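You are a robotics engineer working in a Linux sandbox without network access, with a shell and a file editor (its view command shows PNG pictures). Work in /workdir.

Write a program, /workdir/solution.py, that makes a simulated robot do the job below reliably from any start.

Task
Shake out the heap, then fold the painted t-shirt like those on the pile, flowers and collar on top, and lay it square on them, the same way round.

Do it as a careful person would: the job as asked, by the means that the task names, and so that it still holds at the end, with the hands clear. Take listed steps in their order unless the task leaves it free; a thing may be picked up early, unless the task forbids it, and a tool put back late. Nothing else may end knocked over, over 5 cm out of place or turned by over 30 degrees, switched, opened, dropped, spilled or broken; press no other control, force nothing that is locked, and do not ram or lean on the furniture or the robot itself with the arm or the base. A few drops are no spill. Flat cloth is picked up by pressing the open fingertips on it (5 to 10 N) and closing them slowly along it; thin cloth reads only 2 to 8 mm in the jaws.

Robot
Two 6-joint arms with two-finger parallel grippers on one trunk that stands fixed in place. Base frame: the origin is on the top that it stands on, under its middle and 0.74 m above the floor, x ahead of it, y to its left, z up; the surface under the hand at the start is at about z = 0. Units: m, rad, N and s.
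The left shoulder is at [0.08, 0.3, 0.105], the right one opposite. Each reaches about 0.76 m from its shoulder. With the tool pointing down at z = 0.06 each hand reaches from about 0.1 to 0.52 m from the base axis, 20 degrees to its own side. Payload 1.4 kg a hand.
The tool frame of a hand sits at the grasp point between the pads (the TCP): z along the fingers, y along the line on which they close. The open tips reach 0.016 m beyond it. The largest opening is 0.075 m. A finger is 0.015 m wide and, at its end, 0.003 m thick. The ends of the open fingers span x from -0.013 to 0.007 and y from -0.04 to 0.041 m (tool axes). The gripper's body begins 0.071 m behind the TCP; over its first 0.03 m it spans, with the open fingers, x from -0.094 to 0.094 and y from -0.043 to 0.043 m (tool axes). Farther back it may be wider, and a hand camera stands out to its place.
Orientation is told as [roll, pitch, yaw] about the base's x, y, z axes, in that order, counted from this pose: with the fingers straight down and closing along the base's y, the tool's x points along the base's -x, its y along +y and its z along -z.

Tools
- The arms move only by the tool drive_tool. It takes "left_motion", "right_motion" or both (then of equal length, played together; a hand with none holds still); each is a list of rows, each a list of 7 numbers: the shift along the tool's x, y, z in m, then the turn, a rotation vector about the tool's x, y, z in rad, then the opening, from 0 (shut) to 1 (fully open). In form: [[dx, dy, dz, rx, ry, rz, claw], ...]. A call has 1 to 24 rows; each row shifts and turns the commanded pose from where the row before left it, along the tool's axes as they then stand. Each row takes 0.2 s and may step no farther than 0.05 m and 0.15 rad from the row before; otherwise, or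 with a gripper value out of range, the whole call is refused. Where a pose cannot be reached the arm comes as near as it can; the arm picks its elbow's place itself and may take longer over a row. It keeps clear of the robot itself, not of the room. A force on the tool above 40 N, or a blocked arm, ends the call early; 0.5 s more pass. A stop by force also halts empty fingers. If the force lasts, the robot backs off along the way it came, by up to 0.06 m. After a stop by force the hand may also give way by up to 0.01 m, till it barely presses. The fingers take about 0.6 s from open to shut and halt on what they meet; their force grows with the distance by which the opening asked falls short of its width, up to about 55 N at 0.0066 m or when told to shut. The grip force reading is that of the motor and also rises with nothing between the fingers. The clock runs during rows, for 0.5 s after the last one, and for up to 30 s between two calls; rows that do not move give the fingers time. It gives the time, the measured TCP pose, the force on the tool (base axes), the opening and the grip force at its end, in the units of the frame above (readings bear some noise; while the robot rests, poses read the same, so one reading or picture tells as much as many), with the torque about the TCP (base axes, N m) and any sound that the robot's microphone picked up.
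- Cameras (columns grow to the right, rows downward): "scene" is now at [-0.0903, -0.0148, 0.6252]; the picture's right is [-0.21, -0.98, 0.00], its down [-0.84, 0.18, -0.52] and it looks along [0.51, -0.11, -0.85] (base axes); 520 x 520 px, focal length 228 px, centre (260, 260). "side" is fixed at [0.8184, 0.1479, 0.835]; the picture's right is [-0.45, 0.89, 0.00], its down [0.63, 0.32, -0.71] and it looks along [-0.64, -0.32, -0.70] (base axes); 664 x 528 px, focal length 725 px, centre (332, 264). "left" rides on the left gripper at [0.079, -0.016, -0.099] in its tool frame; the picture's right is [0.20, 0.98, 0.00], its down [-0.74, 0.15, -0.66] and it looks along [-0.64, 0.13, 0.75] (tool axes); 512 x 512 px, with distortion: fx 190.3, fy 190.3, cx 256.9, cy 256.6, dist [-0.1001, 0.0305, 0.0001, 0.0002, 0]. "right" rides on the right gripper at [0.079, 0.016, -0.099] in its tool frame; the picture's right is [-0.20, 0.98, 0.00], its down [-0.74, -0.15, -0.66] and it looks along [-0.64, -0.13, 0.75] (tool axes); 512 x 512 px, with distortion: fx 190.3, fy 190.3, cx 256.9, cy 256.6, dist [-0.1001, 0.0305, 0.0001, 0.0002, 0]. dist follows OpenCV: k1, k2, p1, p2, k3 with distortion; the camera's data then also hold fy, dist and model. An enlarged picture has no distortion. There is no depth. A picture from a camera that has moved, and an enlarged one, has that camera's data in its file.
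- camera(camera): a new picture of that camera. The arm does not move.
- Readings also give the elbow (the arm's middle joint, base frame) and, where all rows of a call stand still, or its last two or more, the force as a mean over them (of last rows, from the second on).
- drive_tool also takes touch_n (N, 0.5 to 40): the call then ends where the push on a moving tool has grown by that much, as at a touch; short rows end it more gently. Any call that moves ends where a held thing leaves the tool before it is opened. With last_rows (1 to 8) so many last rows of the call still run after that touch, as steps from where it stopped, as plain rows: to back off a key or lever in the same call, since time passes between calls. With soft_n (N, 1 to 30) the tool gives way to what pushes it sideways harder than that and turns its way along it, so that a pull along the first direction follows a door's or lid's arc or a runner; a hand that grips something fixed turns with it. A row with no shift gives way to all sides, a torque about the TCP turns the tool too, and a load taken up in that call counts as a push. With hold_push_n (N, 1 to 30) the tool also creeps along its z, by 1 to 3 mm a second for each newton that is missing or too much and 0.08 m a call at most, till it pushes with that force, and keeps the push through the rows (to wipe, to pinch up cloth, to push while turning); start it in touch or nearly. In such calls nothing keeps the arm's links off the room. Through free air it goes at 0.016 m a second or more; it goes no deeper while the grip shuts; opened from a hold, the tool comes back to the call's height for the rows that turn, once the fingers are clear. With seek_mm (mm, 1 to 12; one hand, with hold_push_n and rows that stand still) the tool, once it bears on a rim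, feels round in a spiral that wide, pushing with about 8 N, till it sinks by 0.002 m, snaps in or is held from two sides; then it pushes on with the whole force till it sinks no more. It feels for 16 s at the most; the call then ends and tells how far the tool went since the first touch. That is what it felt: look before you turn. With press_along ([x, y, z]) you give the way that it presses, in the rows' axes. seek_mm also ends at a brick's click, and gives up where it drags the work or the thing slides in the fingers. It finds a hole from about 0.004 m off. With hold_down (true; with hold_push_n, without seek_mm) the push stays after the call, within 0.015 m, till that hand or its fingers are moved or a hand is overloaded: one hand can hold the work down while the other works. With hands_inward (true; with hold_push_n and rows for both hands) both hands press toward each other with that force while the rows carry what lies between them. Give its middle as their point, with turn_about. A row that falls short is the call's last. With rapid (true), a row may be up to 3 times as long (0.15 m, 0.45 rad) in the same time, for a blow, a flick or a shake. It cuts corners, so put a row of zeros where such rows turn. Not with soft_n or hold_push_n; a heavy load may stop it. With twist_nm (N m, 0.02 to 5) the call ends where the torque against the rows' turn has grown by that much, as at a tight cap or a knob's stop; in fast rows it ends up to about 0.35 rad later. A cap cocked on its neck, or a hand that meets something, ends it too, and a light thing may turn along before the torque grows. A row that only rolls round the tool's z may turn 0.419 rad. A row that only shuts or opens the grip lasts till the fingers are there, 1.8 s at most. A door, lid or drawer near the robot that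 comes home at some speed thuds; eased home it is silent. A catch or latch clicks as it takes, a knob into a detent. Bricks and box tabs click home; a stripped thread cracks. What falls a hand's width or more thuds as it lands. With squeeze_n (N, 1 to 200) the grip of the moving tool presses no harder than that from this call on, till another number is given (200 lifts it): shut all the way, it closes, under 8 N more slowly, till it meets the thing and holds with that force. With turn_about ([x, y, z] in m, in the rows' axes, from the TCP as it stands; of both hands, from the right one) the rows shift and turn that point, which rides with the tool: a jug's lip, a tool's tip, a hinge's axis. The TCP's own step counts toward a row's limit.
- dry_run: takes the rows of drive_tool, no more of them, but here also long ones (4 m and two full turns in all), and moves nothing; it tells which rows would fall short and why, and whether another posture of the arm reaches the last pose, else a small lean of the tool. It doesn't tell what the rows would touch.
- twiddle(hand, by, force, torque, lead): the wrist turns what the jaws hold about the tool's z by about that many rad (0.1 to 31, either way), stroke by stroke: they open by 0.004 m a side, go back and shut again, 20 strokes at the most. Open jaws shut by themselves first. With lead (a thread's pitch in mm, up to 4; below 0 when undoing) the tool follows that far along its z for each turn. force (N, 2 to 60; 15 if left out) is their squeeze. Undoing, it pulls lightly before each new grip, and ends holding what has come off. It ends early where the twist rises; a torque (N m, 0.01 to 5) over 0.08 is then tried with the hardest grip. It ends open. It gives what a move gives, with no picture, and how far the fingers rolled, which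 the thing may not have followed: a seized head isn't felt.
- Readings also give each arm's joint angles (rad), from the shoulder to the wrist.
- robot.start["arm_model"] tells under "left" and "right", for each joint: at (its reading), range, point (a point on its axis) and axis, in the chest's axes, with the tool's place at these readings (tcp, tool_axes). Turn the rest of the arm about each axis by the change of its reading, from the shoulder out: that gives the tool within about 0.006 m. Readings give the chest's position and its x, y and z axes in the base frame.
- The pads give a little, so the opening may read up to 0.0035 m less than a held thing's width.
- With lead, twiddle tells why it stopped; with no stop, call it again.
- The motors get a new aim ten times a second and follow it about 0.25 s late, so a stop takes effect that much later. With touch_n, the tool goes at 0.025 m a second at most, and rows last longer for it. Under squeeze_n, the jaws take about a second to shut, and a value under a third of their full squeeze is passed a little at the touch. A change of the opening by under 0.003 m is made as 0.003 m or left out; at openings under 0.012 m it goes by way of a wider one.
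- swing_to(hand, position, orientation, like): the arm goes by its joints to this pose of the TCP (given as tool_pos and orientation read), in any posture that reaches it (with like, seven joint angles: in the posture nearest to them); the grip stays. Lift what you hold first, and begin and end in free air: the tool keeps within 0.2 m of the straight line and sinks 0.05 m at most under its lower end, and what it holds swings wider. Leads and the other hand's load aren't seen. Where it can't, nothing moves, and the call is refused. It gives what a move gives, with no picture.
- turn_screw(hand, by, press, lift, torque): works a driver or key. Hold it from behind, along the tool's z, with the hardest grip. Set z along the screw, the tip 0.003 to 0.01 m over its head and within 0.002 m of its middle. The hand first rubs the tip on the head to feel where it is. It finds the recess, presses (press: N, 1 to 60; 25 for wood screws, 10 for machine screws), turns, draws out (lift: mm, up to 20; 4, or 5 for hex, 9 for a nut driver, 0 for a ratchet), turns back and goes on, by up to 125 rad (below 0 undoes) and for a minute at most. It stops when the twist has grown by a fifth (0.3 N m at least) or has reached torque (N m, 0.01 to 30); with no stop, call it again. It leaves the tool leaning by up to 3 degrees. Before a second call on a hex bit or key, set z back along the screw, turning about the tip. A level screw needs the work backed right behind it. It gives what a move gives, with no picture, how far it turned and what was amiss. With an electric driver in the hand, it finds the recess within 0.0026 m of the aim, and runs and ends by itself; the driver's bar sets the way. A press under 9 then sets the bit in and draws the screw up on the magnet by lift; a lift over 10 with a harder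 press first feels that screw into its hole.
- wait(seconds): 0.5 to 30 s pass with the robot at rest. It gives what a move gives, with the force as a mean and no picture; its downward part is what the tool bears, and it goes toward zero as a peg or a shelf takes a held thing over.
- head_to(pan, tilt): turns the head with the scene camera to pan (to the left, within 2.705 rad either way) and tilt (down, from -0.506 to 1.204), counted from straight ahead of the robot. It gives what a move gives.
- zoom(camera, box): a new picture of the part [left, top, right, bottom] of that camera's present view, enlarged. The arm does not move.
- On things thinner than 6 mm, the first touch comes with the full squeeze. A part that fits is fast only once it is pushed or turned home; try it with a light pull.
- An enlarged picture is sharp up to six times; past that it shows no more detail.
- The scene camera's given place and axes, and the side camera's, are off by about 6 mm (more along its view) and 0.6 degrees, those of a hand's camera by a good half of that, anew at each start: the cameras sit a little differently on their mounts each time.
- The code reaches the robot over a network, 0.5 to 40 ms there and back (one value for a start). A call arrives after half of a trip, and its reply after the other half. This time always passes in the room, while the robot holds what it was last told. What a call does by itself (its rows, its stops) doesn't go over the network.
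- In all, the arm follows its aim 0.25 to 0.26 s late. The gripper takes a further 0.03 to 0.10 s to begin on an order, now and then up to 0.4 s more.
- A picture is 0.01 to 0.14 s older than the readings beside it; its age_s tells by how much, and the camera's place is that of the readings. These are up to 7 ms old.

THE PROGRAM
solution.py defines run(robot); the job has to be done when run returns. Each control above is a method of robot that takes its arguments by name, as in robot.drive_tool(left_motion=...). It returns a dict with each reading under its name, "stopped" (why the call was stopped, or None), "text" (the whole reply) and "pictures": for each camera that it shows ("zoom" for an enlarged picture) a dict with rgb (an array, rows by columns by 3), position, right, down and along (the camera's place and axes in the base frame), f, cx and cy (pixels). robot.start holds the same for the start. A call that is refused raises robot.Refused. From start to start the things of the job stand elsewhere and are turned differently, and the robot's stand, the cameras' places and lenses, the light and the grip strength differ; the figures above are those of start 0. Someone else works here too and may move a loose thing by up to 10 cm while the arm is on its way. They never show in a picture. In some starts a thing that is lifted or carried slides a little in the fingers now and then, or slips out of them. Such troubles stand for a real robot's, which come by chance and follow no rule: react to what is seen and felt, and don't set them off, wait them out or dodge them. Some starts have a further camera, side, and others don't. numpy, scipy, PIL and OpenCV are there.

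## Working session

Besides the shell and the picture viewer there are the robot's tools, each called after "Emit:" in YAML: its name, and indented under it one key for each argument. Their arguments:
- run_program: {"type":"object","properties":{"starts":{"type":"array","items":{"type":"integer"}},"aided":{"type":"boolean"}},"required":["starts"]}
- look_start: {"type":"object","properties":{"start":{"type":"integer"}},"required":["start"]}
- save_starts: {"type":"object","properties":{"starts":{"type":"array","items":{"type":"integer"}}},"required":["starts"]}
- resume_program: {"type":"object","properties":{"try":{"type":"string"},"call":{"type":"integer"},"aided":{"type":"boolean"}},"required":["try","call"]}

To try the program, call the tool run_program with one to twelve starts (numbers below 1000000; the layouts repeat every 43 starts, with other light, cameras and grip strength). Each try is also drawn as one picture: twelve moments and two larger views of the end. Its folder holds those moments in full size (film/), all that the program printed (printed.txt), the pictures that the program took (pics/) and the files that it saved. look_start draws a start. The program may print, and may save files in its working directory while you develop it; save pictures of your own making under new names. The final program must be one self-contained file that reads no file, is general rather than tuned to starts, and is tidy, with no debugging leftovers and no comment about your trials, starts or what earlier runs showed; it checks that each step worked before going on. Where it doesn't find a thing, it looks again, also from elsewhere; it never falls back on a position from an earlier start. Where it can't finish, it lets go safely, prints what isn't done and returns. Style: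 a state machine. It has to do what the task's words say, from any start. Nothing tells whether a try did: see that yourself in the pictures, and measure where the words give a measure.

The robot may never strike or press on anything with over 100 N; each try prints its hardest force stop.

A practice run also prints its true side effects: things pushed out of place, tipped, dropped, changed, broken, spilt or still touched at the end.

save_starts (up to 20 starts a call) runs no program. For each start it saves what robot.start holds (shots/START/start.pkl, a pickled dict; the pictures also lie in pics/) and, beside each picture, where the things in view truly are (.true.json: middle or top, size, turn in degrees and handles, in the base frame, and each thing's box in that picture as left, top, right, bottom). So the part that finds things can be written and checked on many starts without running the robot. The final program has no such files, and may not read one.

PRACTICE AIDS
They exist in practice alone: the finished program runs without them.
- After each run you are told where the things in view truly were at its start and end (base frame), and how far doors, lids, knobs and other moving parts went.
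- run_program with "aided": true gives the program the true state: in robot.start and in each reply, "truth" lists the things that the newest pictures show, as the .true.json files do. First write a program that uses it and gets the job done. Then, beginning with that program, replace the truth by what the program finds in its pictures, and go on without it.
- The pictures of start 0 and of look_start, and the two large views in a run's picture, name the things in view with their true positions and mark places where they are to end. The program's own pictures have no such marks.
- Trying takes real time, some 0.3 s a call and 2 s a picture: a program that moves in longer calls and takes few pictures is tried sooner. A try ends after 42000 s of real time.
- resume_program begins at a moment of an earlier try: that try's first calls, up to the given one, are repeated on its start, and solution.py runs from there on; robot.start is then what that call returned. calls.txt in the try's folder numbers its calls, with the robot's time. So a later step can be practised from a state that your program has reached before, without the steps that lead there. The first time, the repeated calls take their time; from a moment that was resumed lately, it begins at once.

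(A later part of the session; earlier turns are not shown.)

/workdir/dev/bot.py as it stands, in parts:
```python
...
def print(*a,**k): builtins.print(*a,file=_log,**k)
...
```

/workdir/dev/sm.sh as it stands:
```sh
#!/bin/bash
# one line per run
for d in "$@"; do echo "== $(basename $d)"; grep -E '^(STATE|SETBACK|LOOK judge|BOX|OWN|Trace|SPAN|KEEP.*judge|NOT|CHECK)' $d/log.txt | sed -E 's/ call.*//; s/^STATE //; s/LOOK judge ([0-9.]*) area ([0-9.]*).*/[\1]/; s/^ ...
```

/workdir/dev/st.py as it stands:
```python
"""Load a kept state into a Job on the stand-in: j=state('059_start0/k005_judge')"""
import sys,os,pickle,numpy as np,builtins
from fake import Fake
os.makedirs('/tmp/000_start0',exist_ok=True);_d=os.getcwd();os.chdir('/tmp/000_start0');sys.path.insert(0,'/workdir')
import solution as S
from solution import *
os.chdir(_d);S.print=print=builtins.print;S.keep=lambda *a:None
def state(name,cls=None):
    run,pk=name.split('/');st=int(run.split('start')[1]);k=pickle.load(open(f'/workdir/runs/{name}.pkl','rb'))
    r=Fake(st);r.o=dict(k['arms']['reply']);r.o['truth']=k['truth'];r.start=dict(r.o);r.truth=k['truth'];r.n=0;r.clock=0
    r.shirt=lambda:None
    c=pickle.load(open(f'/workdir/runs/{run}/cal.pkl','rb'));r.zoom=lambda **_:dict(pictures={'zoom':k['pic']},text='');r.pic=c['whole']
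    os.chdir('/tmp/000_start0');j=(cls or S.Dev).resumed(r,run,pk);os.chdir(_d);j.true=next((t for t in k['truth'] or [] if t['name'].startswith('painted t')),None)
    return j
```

Emit:
run_program:
  starts: [0,1,7,16,18,32,3,11]
  aided: true

```text
start 0: the program ran to its end; ended at 337 s after 197 calls; force stops 0; side effects: none; picture: runs/098_start0/film.png
truly, at the start (base frame, m): painted t-shirt middle [0.298, -0.049, 0.028], its own corners (two of the hem, then the upper outer ends) [[0.298, 0.017, 0.002], [0.222, -0.035, 0.002], [0.205, -0.071, 0.001], [0.365, 0.016, 0.001]], the middle of its top edge [0.305, -0.15, 0.002], 20% lying open; folded blue t-shirt middle [0.589, -0.306, 0.031], turned 146.0 degrees; folded blue t-shirt middle [0.591, -0.314, 0.01], turned 143.0 degrees
truly, at the end (base frame, m): painted t-shirt middle [0.596, -0.308, 0.052], its own corners (two of the hem, then the upper outer ends) [[0.628, -0.399, 0.051], [0.55, -0.348, 0.048], [0.53, -0.351, 0.054], [0.617, -0.377, 0.051]], the middle of its top edge [0.545, -0.424, 0.031], 35% lying open; folded blue t-shirt middle [0.59, -0.306, 0.031], turned 146.0 degrees; folded blue t-shirt middle [0.592, -0.314, 0.01], turned 143.0 degrees

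start 1: the program ran to its end; ended at 346 s after 220 calls; force stops 0; side effects: none; picture: runs/098_start1/film.png
truly, at the start (base frame, m): painted t-shirt middle [0.253, -0.017, 0.028], its own corners (two of the hem, then the upper outer ends) [[0.199, 0.02, 0.002], [0.199, -0.072, 0.002], [0.219, -0.107, 0.001], [0.238, 0.075, 0.001]], the middle of its top edge [0.341, -0.069, 0.002], 20% lying open; folded blue t-shirt middle [0.513, -0.234, 0.031], turned 154.0 degrees; folded blue t-shirt middle [0.516, -0.242, 0.01], turned 151.0 degrees
truly, at the end (base frame, m): painted t-shirt middle [0.219, -0.046, 0.012], its own corners (two of the hem, then the upper outer ends) [[0.047, 0.15, 0.011], [0.238, 0.093, 0.008], [0.283, -0.255, 0.025], [0.347, 0.072, 0.002]], the middle of its top edge [0.302, -0.178, 0.002], 47% lying open; folded blue t-shirt middle [0.513, -0.234, 0.031], turned 154.0 degrees; folded blue t-shirt middle [0.516, -0.242, 0.01], turned 151.0 degrees

start 7: the program ran to its end; ended at 318 s after 209 calls; force stops 0; side effects: none; picture: runs/098_start7/film.png
truly, at the start (base frame, m): painted t-shirt middle [0.254, -0.009, 0.027], its own corners (two of the hem, then the upper outer ends) [[0.245, -0.003, 0.001], [0.27, -0.056, 0.001], [0.286, -0.092, 0.002], [0.216, 0.075, 0.001]], the middle of its top edge [0.234, -0.114, 0.003], 24% lying open; folded blue t-shirt middle [0.487, -0.223, 0.031], turned 110.0 degrees; folded blue t-shirt middle [0.484, -0.231, 0.01], turned 108.0 degrees
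truly, at the end (base frame, m): painted t-shirt middle [0.248, 0.093, 0.012], its own corners (two of the hem, then the upper outer ends) [[0.253, -0.18, 0.002], [0.366, 0.017, 0.002], [0.226, 0.314, 0.034], [0.388, 0.04, 0.001]], the middle of its top edge [0.252, 0.26, 0.002], 41% lying open; folded blue t-shirt middle [0.485, -0.23, 0.01], turned 108.0 degrees; folded blue t-shirt middle [0.489, -0.223, 0.031], turned 110.0 degrees

start 16: the program ran to its end; ended at 390 s after 228 calls; force stops 0; side effects: none; picture: runs/098_start16/film.png
truly, at the start (base frame, m): painted t-shirt middle [0.273, -0.037, 0.027], its own corners (two of the hem, then the upper outer ends) [[0.282, -0.041, 0.001], [0.247, 0.005, 0.001], [0.223, 0.038, 0.002], [0.327, -0.111, 0.001]], the middle of its top edge [0.27, 0.07, 0.003], 24% lying open; folded blue t-shirt middle [0.535, -0.264, 0.031], turned 153.0 degrees; folded blue t-shirt middle [0.538, -0.272, 0.01], turned 150.0 degrees
truly, at the end (base frame, m): painted t-shirt middle [0.272, -0.002, 0.006], its own corners (two of the hem, then the upper outer ends) [[0.446, -0.183, 0.003], [0.282, -0.221, 0.014], [0.184, 0.079, 0.005], [0.461, 0.161, 0.002]], the middle of its top edge [0.209, 0.177, 0.002], 73% lying open; folded blue t-shirt middle [0.535, -0.264, 0.031], turned 153.0 degrees; folded blue t-shirt middle [0.538, -0.272, 0.01], turned 150.0 degrees

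start 18: the program ran to its end; ended at 309 s after 177 calls; force stops 0; side effects: painted tee is still touched; picture: runs/098_start18/film.png
truly, at the start (base frame, m): painted t-shirt middle [0.246, -0.032, 0.027], its own corners (two of the hem, then the upper outer ends) [[0.24, -0.04, 0.001], [0.294, -0.017, 0.001], [0.331, -0.002, 0.002], [0.162, -0.066, 0.001]], the middle of its top edge [0.351, -0.055, 0.003], 24% lying open; folded blue t-shirt middle [0.604, -0.247, 0.031], turned 135.0 degrees; folded blue t-shirt middle [0.605, -0.255, 0.01], turned 133.0 degrees
truly, at the end (base frame, m): painted t-shirt middle [0.284, -0.216, 0.016], its own corners (two of the hem, then the upper outer ends) [[0.336, -0.23, 0.014], [0.308, -0.254, 0.005], [0.297, -0.28, 0.022], [0.357, -0.224, 0.004]], the middle of its top edge [0.326, -0.308, 0.005], 25% lying open; folded blue t-shirt middle [0.604, -0.247, 0.031], turned 135.0 degrees; folded blue t-shirt middle [0.605, -0.255, 0.01], turned 133.0 degrees

start 32: the program ran to its end; ended at 380 s after 218 calls; force stops 0; side effects: none; picture: runs/098_start32/film.png
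truly, at the start (base frame, m): painted t-shirt middle [0.255, -0.032, 0.028], its own corners (two of the hem, then the upper outer ends) [[0.219, -0.087, 0.002], [0.311, -0.086, 0.002], [0.345, -0.065, 0.001], [0.163, -0.05, 0.001]], the middle of its top edge [0.305, 0.057, 0.002], 20% lying open; folded blue t-shirt middle [0.612, -0.22, 0.031], turned 126.0 degrees; folded blue t-shirt middle [0.611, -0.229, 0.01], turned 123.0 degrees
truly, at the end (base frame, m): painted t-shirt middle [0.617, -0.213, 0.055], its own corners (two of the hem, then the upper outer ends) [[0.623, -0.28, 0.05], [0.561, -0.2, 0.053], [0.556, -0.213, 0.067], [0.597, -0.322, 0.042]], the middle of its top edge [0.508, -0.284, 0.038], 31% lying open; folded blue t-shirt middle [0.612, -0.22, 0.031], turned 126.0 degrees; folded blue t-shirt middle [0.611, -0.229, 0.01], turned 123.0 degrees

start 3: the program ran to its end; ended at 344 s after 196 calls; force stops 0; side effects: none; picture: runs/098_start3/film.png
truly, at the start (base frame, m): painted t-shirt middle [0.213, 0.117, 0.028], its own corners (two of the hem, then the upper outer ends) [[0.278, 0.118, 0.002], [0.225, 0.193, 0.002], [0.188, 0.21, 0.001], [0.279, 0.051, 0.001]], the middle of its top edge [0.111, 0.108, 0.002], 20% lying open; folded blue t-shirt middle [0.558, 0.186, 0.031], turned 147.0 degrees; folded blue t-shirt middle [0.56, 0.178, 0.01], turned 145.0 degrees
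truly, at the end (base frame, m): painted t-shirt middle [0.36, -0.166, 0.007], its own corners (two of the hem, then the upper outer ends) [[0.114, -0.173, 0.025], [0.343, -0.076, 0.006], [0.583, -0.328, 0.015], [0.274, 0.007, 0.001]], the middle of its top edge [0.503, -0.087, 0.002], 61% lying open; folded blue t-shirt middle [0.558, 0.186, 0.031], turned 147.0 degrees; folded blue t-shirt middle [0.56, 0.178, 0.01], turned 145.0 degrees; teal painted ornament middle [0.522, -0.405, 0.59], turned 180.0 degrees

start 11: the program did not end by itself; ended at 182 s after 127 calls; force stops 0; side effects: none; picture: runs/098_start11/film.png
truly, at the start (base frame, m): painted t-shirt middle [0.187, 0.146, 0.027], its own corners (two of the hem, then the upper outer ends) [[0.182, 0.136, 0.001], [0.231, 0.168, 0.001], [0.266, 0.188, 0.002], [0.108, 0.098, 0.001]], the middle of its top edge [0.294, 0.139, 0.003], 24% lying open; folded blue t-shirt middle [0.38, 0.403, 0.031], turned -131.0 degrees; folded blue t-shirt middle [0.388, 0.404, 0.01], turned -134.0 degrees
truly, at the end (base frame, m): painted t-shirt middle [0.391, 0.188, 0.009], its own corners (two of the hem, then the upper outer ends) [[0.143, 0.084, 0.005], [0.427, 0.091, 0.016], [0.582, 0.373, 0.011], [0.378, -0.022, 0.008]], the middle of its top edge [0.548, 0.171, 0.002], 55% lying open; folded blue t-shirt middle [0.38, 0.403, 0.031], turned -131.0 degrees; folded blue t-shirt middle [0.388, 0.404, 0.01], turned -134.0 degrees
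```

```bash
cd /workdir/dev; ./sm.sh ../runs/098_start*; tail -15 ../runs/098_start11/log.txt | cut -c1-250; cat ../runs/098_start11/printed.txt | tail -20; tail -25 ../runs/098_start18/log.txt | cut -c1-250; cat ../runs/098_start18/printed.txt | tail; free -g; nproc
```

```text
== 098_start0
survey [] k1@82 take_corner shake_out lay_across sp0.436 [8.8] k3@105 take_corner shake_out lay_across sp0.5 [3.0] k5@127 spread sp0.394 [2.2] k6@139 spread sp0.397 [1.5] k7@152 fold_side [4.9] k8@161 BOX [ 0.28  -0.019] 10.0 [0.198 0.421 0.956 0.002] fold_half [] k10@171 BOX [ 0.321 -0.22 ] -173.0 [0.201 0.23  0.903 0.02 ] stack inspect OWN corners [[-81, -110, 59], [108, -83, 56], [103, 108, 36], [-134, 87, 42]] neck [-29, 123, 31] hem,cuffs [[-84, 56, 51], [10, 57, 48], [25, 71, 54], [-62, 44, 51]] top 0.081 est [2, 6, 0] CHECK off [15. -0. 25. -3.] bulge [10. 20.  8.  8.] [ 1.3  1.8  0.9 -0.1  0.7  0.4] REDO 
== 098_start1
survey [] k1@86 take_corner shake_out lay_across sp0.434 [9.9] k3@108 take_corner shake_out lay_across sp0.5 [11.3] k5@131 take_corner shake_out lay_across sp0.495 [2.9] k7@154 spread rehang take_corner shake_out lay_across sp0.396 [11.0] k9@175 take_corner shake_out lay_across sp0.483 [11.3] k11@198 take_corner shake_out lay_across sp0.451 [8.8] k13@220 
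== 098_start11
survey [] k1@83 take_corner shake_out lay_across sp0.427 [8.3] k3@105 take_corner shake_out lay_across sp0.5 [5.9] k5@127 spread 
== 098_start16
survey [] k1@90 take_corner shake_out lay_across sp0.437 [9.3] k3@113 take_corner shake_out lay_across sp0.461 [4.2] k5@136 spread sp0.362 [10.8] k6@147 take_corner shake_out lay_across sp0.464 [11.2] k8@170 take_corner shake_out lay_across sp0.425 [13.6] k10@192 take_corner shake_out lay_across sp0.497 [4.0] k12@215 spread sp0.4 [1.8] k13@228 
== 098_start18
survey [] k1@82 take_corner shake_out lay_across sp0.434 [4.2] k3@105 spread rehang take_corner shake_out lay_across sp0.5 [2.3] k5@127 spread sp0.409 [1.4] k6@140 spread sp0.386 [1.5] k7@153 fold_side [6.0] k8@162 BOX [ 0.257 -0.007] 13.0 [0.177 0.421 0.956 0.004] fold_half [] k10@172 BOX [ 0.295 -0.216] -138.0 [0.171 0.215 0.908 0.017] stack Traceback (most recent 
== 098_start3
survey [] k1@74 take_corner shake_out lay_across sp0.444 [6.5] k3@97 spread rehang take_corner shake_out lay_across sp0.443 [8.2] k5@119 take_corner shake_out lay_across sp0.395 [6.0] k7@141 spread sp0.126 [7.3] k8@152 spread rehang take_corner shake_out lay_across sp0.449 [9.2] k10@174 take_corner shake_out lay_across sp0.5 [3.6] k12@196 
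== 098_start32
survey [] k1@82 take_corner shake_out lay_across sp0.408 [12.5] k3@104 take_corner shake_out lay_across sp0.49 [2.4] k5@126 spread sp0.35 [8.6] k6@138 spread rehang take_corner shake_out lay_across sp0.473 [3.0] k8@161 spread sp0.4 [1.7] k9@174 fold_side [5.4] k10@183 BOX [ 0.266 -0.013] 14.0 [0.188 0.421 0.961 0.003] fold_half [] k12@193 BOX [ 0.312 -0.203] -170.0 [0.184 0.218 0.939 0.013] stack inspect OWN corners [[100, -104, 50], [101, 100, 34], [-80, 120, 58], [-83, -112, 52]] neck [9, 122, 38] hem,cuffs [[-55, 26, 50], [46, 30, 53], [39, 41, 67], [-74, 72, 42]] top 0.085 est [0, 10, 0] CHECK off [15.  3. -5. 10.] bulge [20. 10. 13.  5.] [ 0.7  0.6  1.2 -0.1  0.8  0.4] REDO 
== 098_start7
survey [] k1@90 take_corner shake_out lay_across sp0.491 [6.6] k3@113 spread rehang lay_across sp0.499 [5.2] k4@127 spread sp0.411 [4.0] k5@141 spread rehang take_corner shake_out lay_across sp0.5 [10.7] k7@163 take_corner shake_out lay_across sp0.5 [12.5] k9@186 take_corner shake_out lay_across sp0.5 [11.5] k11@209 
  [122 drive_tool wall 45 dt 2.9 t 171.5] L [0.7214, 0.1108, 0.3646] F[-8.8, 1.3, -3.9] w 0.0038 R [0.3186, -0.1599, 0.3669] F[2.2, 1.4, 0.6] w 0.0034
  [lag [-0.  5.  9.] [-2. -4.  1.] tip [0.737 0.101 0.341] [ 0.324 -0.17   0.349] 0
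  [123 drive_tool wall 36 dt 2.3 t 173.8] L [0.7189, 0.1128, 0.3672] F[-9.5, 2.1, -5.2] w 0.0038 R [0.3195, -0.1553, 0.3631] F[-0.2, -0.2, -3.3] w 0.0034
  [lag [2. 4. 6.] [-3. -8.  4.] tip [0.735 0.103 0.344] [ 0.325 -0.165  0.346] 0
  [124 drive_tool wall 44 dt 2.9 t 176.7] L [0.5497, 0.3892, 0.0886] F[1.5, 0.6, 1.6] w 0.0038 R [0.1377, 0.1165, 0.0561] F[1.0, -2.7, -0.7] w 0.0034
  [lag [3. 4. 4.] [-3.  1. -1.] tip [0.549 0.376 0.066] [0.141 0.099 0.041] 0
  [125 drive_tool wall 16 dt 1.6 t 178.3] L [0.5519, 0.3912, 0.0909] F[-0.6, -0.2, -0.7] w 0.0304 R [0.1364, 0.1169, 0.0588] F[-0.2, 2.7, 0.8] w 0.0296
  [lag [0. 2. 5.] [-2.  1. -1.] tip [0.552 0.378 0.068] [0.139 0.1   0.044] 0
STATE judge call 125 t 178.3 wall 1600
  [126 drive_tool wall 4 dt 4.1 t 182.4] L [0.162, 0.6799, 0.12] F[-0.3, -3.2, -1.0] w 0.0304 R [0.2824, -0.3671, 0.1166] F[-2.0, 0.8, -3.0] w 0.0296
  [lag [-2.  1. -0.] [1. 1. 1.] tip [0.164 0.665 0.1  ] [ 0.27  -0.366  0.099] 0
TRUTH [[0.143, 0.084, 0.005], [0.427, 0.091, 0.016], [0.582, 0.373, 0.011], [0.378, -0.022, 0.008]] [0.548, 0.171, 0.002] 0.55 0.044
LOOK judge 5.9 area 0.079 pile [0.369 0.403] 228
KEEP k005_judge 127
STATE spread call 127 t 182.4 wall 1606
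    try: state=state()
               ~~~~~^^
  File "solution.py", line 2149, in stack
    try: return super().stack()
                ~~~~~~~~~~~~~^^
  File "solution.py", line 1961, in stack
    self.arms.move(*through(goals[:-3]))
    ~~~~~~~~~~~~~~^^^^^^^^^^^^^^^^^^^^^^
  File "solution.py", line 2146, in move
    if len(legs)<5: return Arms.move(s.arms,*legs)
                           ~~~~~~~~~^^^^^^^^^^^^^^
  File "solution.py", line 877, in move
    self.move_best([legs])
    ~~~~~~~~~~~~~~^^^^^^^^
  File "solution.py", line 885, in move_best
    self.play(ways, wishes, any(each[0] > 0.05 for each in legs))
    ~~~~~~~~~^^^^^^^^^^^^^^^^^^^^^^^^^^^^^^^^^^^^^^^^^^^^^^^^^^^^
  File "solution.py", line 2119, in _played
    _play(s,ways,*a);print('  [lag',*[(1000*(s.aim(h)[0]-s.pose(h)[0])).round() for h in ways],'tip',*[s.pose(h)[0] for h in ways],0)
    ~~~~~^^^^^^^^^^^
  File "solution.py", line 909, in play
    for first in range(0, max(map(len, rows.values())), 24):
                          ~~~^^^^^^^^^^^^^^^^^^^^^^^^^
ValueError: max() iterable argument is empty

               total        used        free      shared  buff/cache   available
Mem:               3           0           3           0           0           3
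Swap:              0           0           0
2
```

```bash
cd /workdir/dev; cat t39.py; ls -la --time-style=full-iso ../runs/098_start11 ../runs/098_start7/log.txt| tail -22; timeout 200 python3 -X faulthandler -c "
import faulthandler,sys,resource;faulthandler.dump_traceback_later(100,exit=True)
sys.argv=['t39.py','098_start11/k005_judge'];exec(open('t39.py').read());print(resource.getrusage(0).ru_maxrss/1e3)"
```

```text
"""dry-run states from kept looks: t39.py name..."""
from st import *
import traceback
Arms.play=S._play
for n in sys.argv[1:]:
    j=state(n);print('=====',n);f=j.judge
    try:
        for i in range(3):
            j.state=f.__name__;print('STATE',j.state);f=f()
            if i==0: print('misfit',round(j.lie.misfit*1000,1))
            if f.__name__ in('judge','inspect'): break
    except Setback as e: print('SETBACK',e)
../runs/098_start11:
total 5948
drwxr-xr-x   4 agent agent   4096 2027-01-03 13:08:58.532803587 +0000 .
drwxr-xr-x 210 agent agent  12288 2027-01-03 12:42:17.616736063 +0000 ..
-rw-r--r--   1 agent agent 814279 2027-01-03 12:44:02.434975698 +0000 cal.pkl
-rw-r--r--   1 agent agent   2426 1970-01-01 00:00:00.000000000 +0000 calls.txt
drwxr-xr-x   2 agent agent   4096 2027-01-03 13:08:58.464803584 +0000 film
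-rw-r--r--   1 agent agent 856743 1970-01-01 00:00:00.000000000 +0000 film.png
-rw-r--r--   1 agent agent  25458 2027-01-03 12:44:05.282898565 +0000 k001_judge.jpg
-rw-r--r--   1 agent agent 818414 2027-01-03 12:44:05.283704366 +0000 k001_judge.pkl
-rw-r--r--   1 agent agent  25492 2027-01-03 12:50:04.840778441 +0000 k002_shake_out.jpg
-rw-r--r--   1 agent agent 818572 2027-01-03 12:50:04.841340501 +0000 k002_shake_out.pkl
-rw-r--r--   1 agent agent  31157 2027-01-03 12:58:21.679768577 +0000 k003_judge.jpg
-rw-r--r--   1 agent agent 818675 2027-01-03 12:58:21.680380658 +0000 k003_judge.pkl
-rw-r--r--   1 agent agent  27085 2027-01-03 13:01:19.893959096 +0000 k004_shake_out.jpg
-rw-r--r--   1 agent agent 818624 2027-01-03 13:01:19.894616767 +0000 k004_shake_out.pkl
-rw-r--r--   1 agent agent  31312 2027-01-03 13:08:39.092310515 +0000 k005_judge.jpg
-rw-r--r--   1 agent agent 818859 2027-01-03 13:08:39.093074776 +0000 k005_judge.pkl
-rw-r--r--   1 agent agent  14459 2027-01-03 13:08:39.292802776 +0000 log.txt
drwxr-xr-x   2 agent agent   4096 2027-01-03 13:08:38.720893799 +0000 pics
-rw-r--r--   1 agent agent      0 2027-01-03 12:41:53.255972462 +0000 printed.txt
-rw-r--r--   1 agent agent 119466 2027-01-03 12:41:52.807685972 +0000 solution.py
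===== 098_start11/k005_judge
STATE judge
LOOK judge 5.9 area 0.079 pile [0.369 0.403] 228
misfit 5.9
STATE spread
SITE ['right', 'left'] [0.255 0.015] 15.0 6.59 cpu 17.27
  course 1.6 6.6 0.0 [[0.4, 0.2, 0.4], [0.0, -0.1, 1.7]]
  course 1.6 18.9 0.0 [[0.1, 0.2, -1.8], [-0.0, -0.3, 1.6]]
PINCH {'left': (array([0.447, 0.056]), array([0.38, 0.18, 0.42])), 'right': (array([0.15 , 0.101]), array([ 0.02, -0.1 ,  1.73]))}
SPAN 0.42 [[1.2, -0.3, -0.9], [0.9, 0.3, -0.9]] w [0.003, 0.003]
1613.54
```

```bash
cd /workdir/dev; sed -n '40,330p' p3.py
```

```text
                 + 0.03 * norm(points - self.sent[hand][0]))
        self.rests[hand] = points[costs.argmin()], axes[costs.argmin()]

    def reading(self, hand):
        roll, pitch, yaw = self.reply[hand + "_orientation"]
        axes = turn(2, yaw) @ turn(1, pitch) @ turn(0, roll) @ DOWN
        return np.array(self.reply[hand + "_tool_pos"]) + axes @ TIP, axes

    @staticmethod
    def corrected(hand, pose, error):
        """The true pose behind a reading, given offsets of the joints and a shift."""
        tip, axes, _ = forward(hand, inverse(hand, *pose) + error[:6])
        return tip + error[6:], axes

    def uncorrected(self, hand, point, axes):
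        error = self.error[hand]
        return forward(hand, inverse(hand, point - error[6:], axes) - error[:6])[:2]

    def pose(self, hand):
        return self.corrected(hand, self.reading(hand), self.error[hand])

    def aim(self, hand):
        return self.corrected(hand, self.sent[hand], self.error[hand])

    def balls(self, hand):
        return forward(hand, inverse(hand, *self.pose(hand)))[2]

    def width(self, hand):
        return self.reply[hand + "_grip_width"]

    def trace(self, legs):
        """Each hand's way in small steps of point, attitude and jaw; its last wish for axes; where the legs end."""
        ways = {}
        for hand in HANDS:
            point, axes = self.aim(hand)
            ways[hand] = [np.r_[point, attitude(hand, point, axes), self.jaw[hand]]]
        wishes, marks = dict(self.wish), [0]
        for _, _, curved, goals in legs:
            ends = {hand: way[-1].copy() for hand, way in ways.items()}
            for hand, (point, wish, jaw) in goals.items():
                end = ends[hand]
                end[:3], end[6] = end[:3] if point is None else point, end[6] if jaw is None else jaw
                if point is not None or wish is not None:
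                    wishes[hand] = wishes[hand] if wish is None else wish
                    angles = attitude(hand, end[:3], wishes[hand])
                    if wish is None:
                        angles[2] = end[5] + wrap(angles[2] - end[5])
                    end[3:6] = self.room.lean(hand, end[:3], angles)[0]
            count = 1 + int(max(max(norm((ends[hand] - way[-1])[:3]) / 0.02, norm((ends[hand] - way[-1])[3:6]) / 0.12)
                                for hand, way in ways.items()))
            for hand, way in ways.items():
                steps = np.linspace(way[-1], ends[hand], count + 1)
                if curved:
                    outward = steps[[0, -1], :2] - BASE[hand]
                    swing, radius = np.linspace(*np.c_[bearing(outward), norm(outward)], count + 1).T
                    steps[:, :2] = BASE[hand] + radius[:, None] * heading(swing)
                way.extend(steps[1:])
            marks.append(marks[-1] + count)
        return {hand: np.array(way) for hand, way in ways.items()}, wishes, marks

    def plan(self, legs, unchecked=0):
        """The poses of each moving hand row by row, the last wishes for axes, and the worst fault on the way."""
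        ways, wishes, marks = self.trace(legs)
        moving = [hand for hand in HANDS if any(hand in each[-1] for each in legs)]
        for hand in moving:
            ways[hand][:, 3:6] = self.room.lean_along(hand, ways[hand][:, :3], ways[hand][:, 3:6])
        poses = {hand: (way[:, :3], tool_axes(hand, way[:, :3], way[:, 3:6])) for hand, way in ways.items()}
        faults = [self.room.fault(hand, *poses[hand]) for hand in moving] + [crowding(poses["left"], poses["right"])]
        shifts = np.max([norm(np.diff(points, axis=0)) for points, _ in poses.values()], 0)
        turns = np.max([Rotation.from_matrix(axes[:-1].swapaxes(1, 2) @ axes[1:]).magnitude() for _, axes in poses.values()], 0)
        grace = (1.3 - np.r_[0, np.cumsum(shifts)] / 0.2).clip(0, 1)
        fault = max((each - each[0] * grace)[marks[unchecked]:].max() for each in faults)
        stations, careful = [], 0.6 * ndimage.minimum_filter1d(apart(poses["left"], poses["right"]), 7)[1:].clip(0.04)
        for (step, count, _, _), first, last in zip(legs, marks, marks[1:]):
            steps = np.minimum(step, careful + 2 * (careful - 0.04).clip(0))
            times = np.maximum(np.maximum(shifts / steps, turns / np.where(steps > 0.05, 0.3, 0.14))[first:last], 1e-6)
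            times = np.r_[0, np.cumsum(times)]
            count = max(count, int(np.ceil(times[-1] - 0.03)))
            stations += list(np.interp(np.linspace(0, times[-1], count + 1)[1:], times, np.arange(first, last + 1)))
        rows = {hand: np.array([np.interp(stations, np.arange(len(column)), column) for column in ways[hand].T]).T for hand in moving}
        return ({hand: [(row[:3], tool_axes(hand, row[:3], row[3:6]), row[6]) for row in rows[hand]] for hand in moving},
                wishes, fault)

    def rows(self, ways, most_shift, most_turn):
        """Relative rows for drive_tool; a step that is too long is cut up."""
        rows = {hand: [] for hand in ways}
        last = {hand: (self.sent[hand][0] - self.sent[hand][1] @ TIP, self.sent[hand][1]) for hand in ways}
        for poses in zip(*ways.values()):
            goals = {hand: (point - axes @ TIP, axes, jaw) for hand, (point, axes, jaw) in zip(ways, poses)}
            parts = int(max(max(norm(goals[hand][0] - last[hand][0]) / most_shift,
                                norm(rotvec(last[hand][1], goals[hand][1])) / most_turn) for hand in ways)) + 1
            for hand, (point, axes, jaw) in goals.items():
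                shift, spin = (point - last[hand][0]) / parts, rotvec(last[hand][1], axes) / parts
                frame = last[hand][1]
                for _ in range(parts):
                    rows[hand].append([float(v) for v in (*(frame.T @ shift), *spin, np.clip(jaw / OPENING, 0, 1))])
                    frame = frame @ Rotation.from_rotvec(spin).as_matrix()
                last[hand] = point, axes
        return rows

    def move(self, *legs):
        self.move_best([legs])

    def press(self, *legs):
        """Play legs whose goals lie beyond what the hands touch."""
        self.play(*self.plan(legs)[:2], False)

    def move_best(self, routes):
        legs, ways, wishes = self.choose(routes)
        self.play(ways, wishes, any(each[0] > 0.05 for each in legs))

    def choose(self, routes):
        """The first clear one of the routes, else the best if it is nearly clear, with its plan."""
        plans = []
        for legs in routes:
            plans.append((legs, *self.plan(legs)))
            if plans[-1][3] < 0.004:
                break
        *best, fault = min(plans, key=lambda plan: plan[3])
        if fault > 0.014:
            raise Setback("the arms have no clear way")
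        return best

    def move_true(self, legs):
        """Play legs with the hands' lag made up for, if there is room for that."""
        self.move_best([self.made_up(legs), legs])

    def play(self, ways, wishes, rapid):
        ways = {hand: [(*self.uncorrected(hand, point, axes), jaw) for point, axes, jaw in way]
                for hand, way in ways.items()}
        rows = self.rows(ways, *((0.149, 0.449) if rapid else (0.0499, 0.149)))
        self.wish = wishes
        options = {"rapid": True} if rapid else {}
        for first in range(0, max(map(len, rows.values())), 24):
            part = {hand + "_motion": rows[hand][first:first + 24] for hand in rows}
            self.reply = self.robot.drive_tool(**part, **options)
            stopped = self.reply["stopped"]
            trouble = stopped or ("hand out of reach" in self.reply["text"] and "a hand fell short")
            if trouble:
                for hand in ways:
                    self.jaw[hand] = part[hand + "_motion"][-1][6] * OPENING
                    self.settle(hand, not stopped)
                raise Setback(trouble)
        for hand, way in ways.items():
            self.sent[hand], self.jaw[hand] = way[-1][:2], way[-1][2]

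    def settle(self, hand, anew):
        """Take the measured pose for the commanded one, as it is after a stop or else once it is sent anew."""
        self.sent[hand] = self.reading(hand)
        if anew:
            with suppress(self.robot.Refused):
                self.reply = self.robot.swing_to(hand=hand, position=self.reply[hand + "_tool_pos"], like=self.reply[hand + "_joint angles"],
                                                 orientation=self.reply[hand + "_orientation"])

    @staticmethod
    def pressing(hand, point, axes, force):
        """The pose to send a hand to, so that its soft joints press straight down at a point with a force."""
        q = inverse(hand, point, axes)
        levers = (forward(hand, q[..., None, :] + 0.01 * np.eye(6))[0] - forward(hand, q[..., None, :])[0])[..., 2] / 0.01
        tip, axes, _ = forward(hand, q - force * levers / STIFFNESS)
        return tip - 0.004 * UP, axes

    def pinch_options(self, hand, point, closing, slack, rough=False):
        """The best axes for level fingertips that close near a direction, and their costs."""
        yaw, tilt = np.radians(np.mgrid[-180:180:20, -39:40:13] if rough else np.mgrid[-180:180:10, -48:49:6]).reshape(2, -1)
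        point, closing = point[..., None, :], closing[..., None, :]
        axes = turn(2, bearing(closing) - np.pi / 2 + yaw) @ turn(1, tilt) @ DOWN
        faults = self.room.fault(hand, point, axes) * (1 + rough)
        if not rough:
            faults += self.room.fault(hand, *self.pressing(hand, point, axes, 8.0)) + self.room.fault(hand, point + 0.055 * UP, axes)
        roll = attitude(hand, point, axes)[..., 2]
        costs = 1000 * faults + (np.sin(yaw) / slack) ** 4 + 2 * tilt ** 2 + 12 * tilt ** 4 + 0.1 * roll ** 2 + 100 * (np.abs(roll) > 1.85)
        best = np.argsort(costs)[..., :12 if rough else 90]
        return np.take_along_axis(axes, best[..., None, None], -3), np.take_along_axis(costs, best, -1)

    def attitudes(self, ways, wishes):
        """Goals that take both hands on from their first poses, turned as nearly as room allows to the wished axes; their cost."""
        grid = np.mgrid[-0.6:1.81:0.15, -0.9:0.91:0.3, -1.8:1.81:0.45].reshape(3, -1).T
        stages = []
        for i in range(len(ways["left"])):
            options, edge = [], unit(ways["left"][i] - ways["right"][i])
            for hand in HANDS:
                point, wish = ways[hand][i], wishes[hand][i]
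                angles = np.vstack([attitude(hand, point, wish), grid])
                axes = tool_axes(hand, point, angles)
                balls = forward(hand, inverse(hand, point, axes))[2]
                costs = 300 * self.room.fault(hand, point, axes) + 2 * (1 - axes @ (edge @ wish) @ edge) + 0.7 * (1 - axes[:, :, 2] @ wish[:, 2])
                best = np.argsort(costs)[:150] if stages else [0]
                options.append((angles[best], costs[best], balls[best, 4:]))
            angles, costs, balls = zip(*options)
            gaps = cdist(balls[0].reshape(-1, 3), balls[1].reshape(-1, 3)).reshape(balls[0].shape[:2] * 2) - BERTHS[4:, None, None] - BERTHS[4:]
            total = costs[0][:, None] + costs[1] + 400 * (0.03 - gaps.min((1, 3))).clip(0)
            changes = [cdist(now, before, "sqeuclidean") for now, before in zip(angles, stages[-1][0] if stages else angles)]
            if stages:
                total += (((stages[-1][1] + changes[0][..., None]).min(1))[:, None] + changes[1]).min(2)
            stages.append((angles, total, changes))
        chosen, ahead = [], 0
        for angles, total, changes in reversed(stages):
            picks = np.unravel_index((total + ahead).argmin(), total.shape)
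            ahead = changes[0][picks[0]][:, None] + changes[1][picks[1]]
            chosen.insert(0, [each[pick] for each, pick in zip(angles, picks)])
        return self.polished(ways, wishes, np.array(chosen))

    def polished(self, ways, wishes, rough):
        """Goals with rough attitudes bettered, so that the arms keep clear between the marks too; their cost."""
        marks = np.arange(len(rough))
        blend = (1 - np.abs(np.arange(0.25, marks[-1] + 0.1, 0.25)[:, None] - marks)).clip(0)
        edges = ways["left"] - ways["right"]
        edges = (edges / norm(edges)[:, None])[..., None]

        def misfits(free):
            angles = np.concatenate([np.broadcast_to(rough[:1], (len(free), 1, 2, 3)), free.reshape(len(free), -1, 2, 3)], 1)
            parts, poses = [np.diff(angles, axis=1), 10 * (np.abs(angles[..., 1:]) - [1.25, 1.88]).clip(0)], []
            for i, hand in enumerate(HANDS):
                points = blend @ ways[hand]
                poses.append((points, tool_axes(hand, points, blend @ angles[:, :, i])))
                astray = tool_axes(hand, ways[hand], angles[:, :, i]) - wishes[hand]
                parts += [150 * self.room.fault(hand, *poses[-1]), astray @ wishes[hand].swapaxes(1, 2) @ edges, 0.6 * astray[..., 2]]
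            parts.append(200 * (0.03 - apart(*poses)).clip(0))
            return np.hstack([part.reshape(len(free), -1) for part in parts])

        def slopes(free):
            values = misfits(free + 0.01 * np.eye(len(free) + 1, len(free), -1))
            return (values[1:] - values[0]).T / 0.01

        fit = least_squares(lambda free: misfits(free[None])[0], rough[1:].ravel() + 0.003, slopes, max_nfev=25, ftol=1e-3)
        return [{hand: (ways[hand][i], tool_axes(hand, ways[hand][i], angles), None) for hand, angles in zip(HANDS, pair)}
                for i, pair in enumerate(fit.x.reshape(-1, 2, 3), 1)], 2 * fit.cost

    def made_up(self, legs):
        """The legs with their goals shifted by as much as the hands now trail together, and as each sags."""
        lags = {hand: np.clip(self.aim(hand)[0] - self.pose(hand)[0], -0.02, [0.02, 0.02, 0.03]) for hand in legs[0][-1]}
        trailing = np.mean(list(lags.values()), 0)
        return [(*pace, {hand: (point + at(trailing, lags[hand][2]), *rest) for hand, (point, *rest) in goals.items()}) for *pace, goals in legs]

    def detour(self, goals):
        """Legs by which the hands get round each other and the room, if growing random trees from both ends finds any."""
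        poses = [{hand: self.aim(hand) for hand in HANDS}, {hand: goals.get(hand, self.aim(hand))[:2] for hand in HANDS}]
        ends = np.array([[np.r_[point, self.room.lean(hand, point, attitude(hand, point, axes))[0]]
                          for hand, (point, axes) in each.items()] for each in poses])
        scale, moving = np.array([1.0, 1.0, 1.0, 0.2, 0.2, 0.12]), np.array([[hand in goals] for hand in HANDS])

        def faults(states):
            pair = [(each[:, :3], tool_axes(hand, each[:, :3], each[:, 3:])) for hand, each in zip(HANDS, states.swapaxes(0, 1))]
            floor = (ends[:, None, :, 2] + 0.4 * (norm(states[..., :2] - ends[:, None, :, :2]) - 0.03).clip(0)).min(0).clip(None, 0.07)
            return sum(map(self.room.fault, HANDS, *zip(*pair))) + crowding(*pair) + (floor - states[..., 2]).clip(0).sum(-1)

        def advance(here, there):
            states = np.linspace(here, there, 2 + int(norm((there - here) * scale).max() / 0.015))
            grace = (1.3 - norm((states - ends[:, None]) * scale).max(-1) / 0.15).clip(0, 1)
            good = np.argmax(np.r_[faults(states) > 0.002 + end_faults @ grace, True])
            return states[good - 1 if good == len(states) else max(good - 2, 0)]

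        def grow(tree, target):
            path = min(tree, key=lambda path: np.square((path[-1] - target) * scale).sum())
            tree.append([*path, advance(path[-1], target)])
            return tree[-1][-1]

        end_faults, trees, dice = faults(ends), [[[end]] for end in ends], self.dice
        for count in range(500):
            target = ends[0] + dice.uniform(-0.3, 1.3, (2, 1)).clip(0, 1) * (ends[1] - ends[0])
            target += moving * dice.uniform(0, 0.14, (2, 1)) * dice.normal(size=(2, 6)) / scale
            reached = grow(trees[count % 2], target)
            if np.allclose(grow(trees[1 - count % 2], reached), reached):
                path = trees[0][-1] + trees[1][-1][-2::-1]
                while len(path) > 1:
                    path = next((path[i:] for i in range(len(path) - 1, 1, -1) if np.allclose(advance(path[0], path[i]), path[i])), path[1:])
                    yield leg(0.06, **{hand: (state[:3], tool_axes(hand, state[:3], state[3:]), goals[hand][2])
                                       for hand, state in zip(HANDS, path[0]) if hand in goals})
                return

    def travel(self, **goals):
        """Go through free air to goals, from above where there is room; a way that the robot has balked at is tried last."""
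        ends = [point for hand in goals for point in (goals[hand][0], self.aim(hand)[0])]
        height = 0.12 if self.room.pile and self.room.pile.distance(ends).min() < 0.02 else 0.09
        lifts = {hand: (at(self.aim(hand)[0], height), None, None) for hand in goals if self.aim(hand)[0][2] < height - 0.02}
        overs = {hand: (at(point, max(height, point[2])), *rest) for hand, (point, *rest) in goals.items()}
        downs = {hand: goal for hand, goal in goals.items() if goal[0][2] < height}

        def route(turns):
            if not turns:
                return list(self.detour(goals))
            swings = [leg(0.08, curved=True, **{hand: overs[hand] for hand in hands if hand in overs}) for hands in turns]
            return [each for each in (leg(0.07, **lifts), *swings, leg(0.03, **downs)) if each[-1]]

        orders = [[HANDS], [HANDS[:1], HANDS[1:]], [HANDS[1:], HANDS[:1]]][:2 * len(goals) - 1] + [None] * 2
        first, self.balks = self.balks % len(orders), self.balks + 1
        self.move_best(filter(None, map(route, orders[first:] + orders[:first])))
        self.balks = 0

    def park(self, *hands):
```

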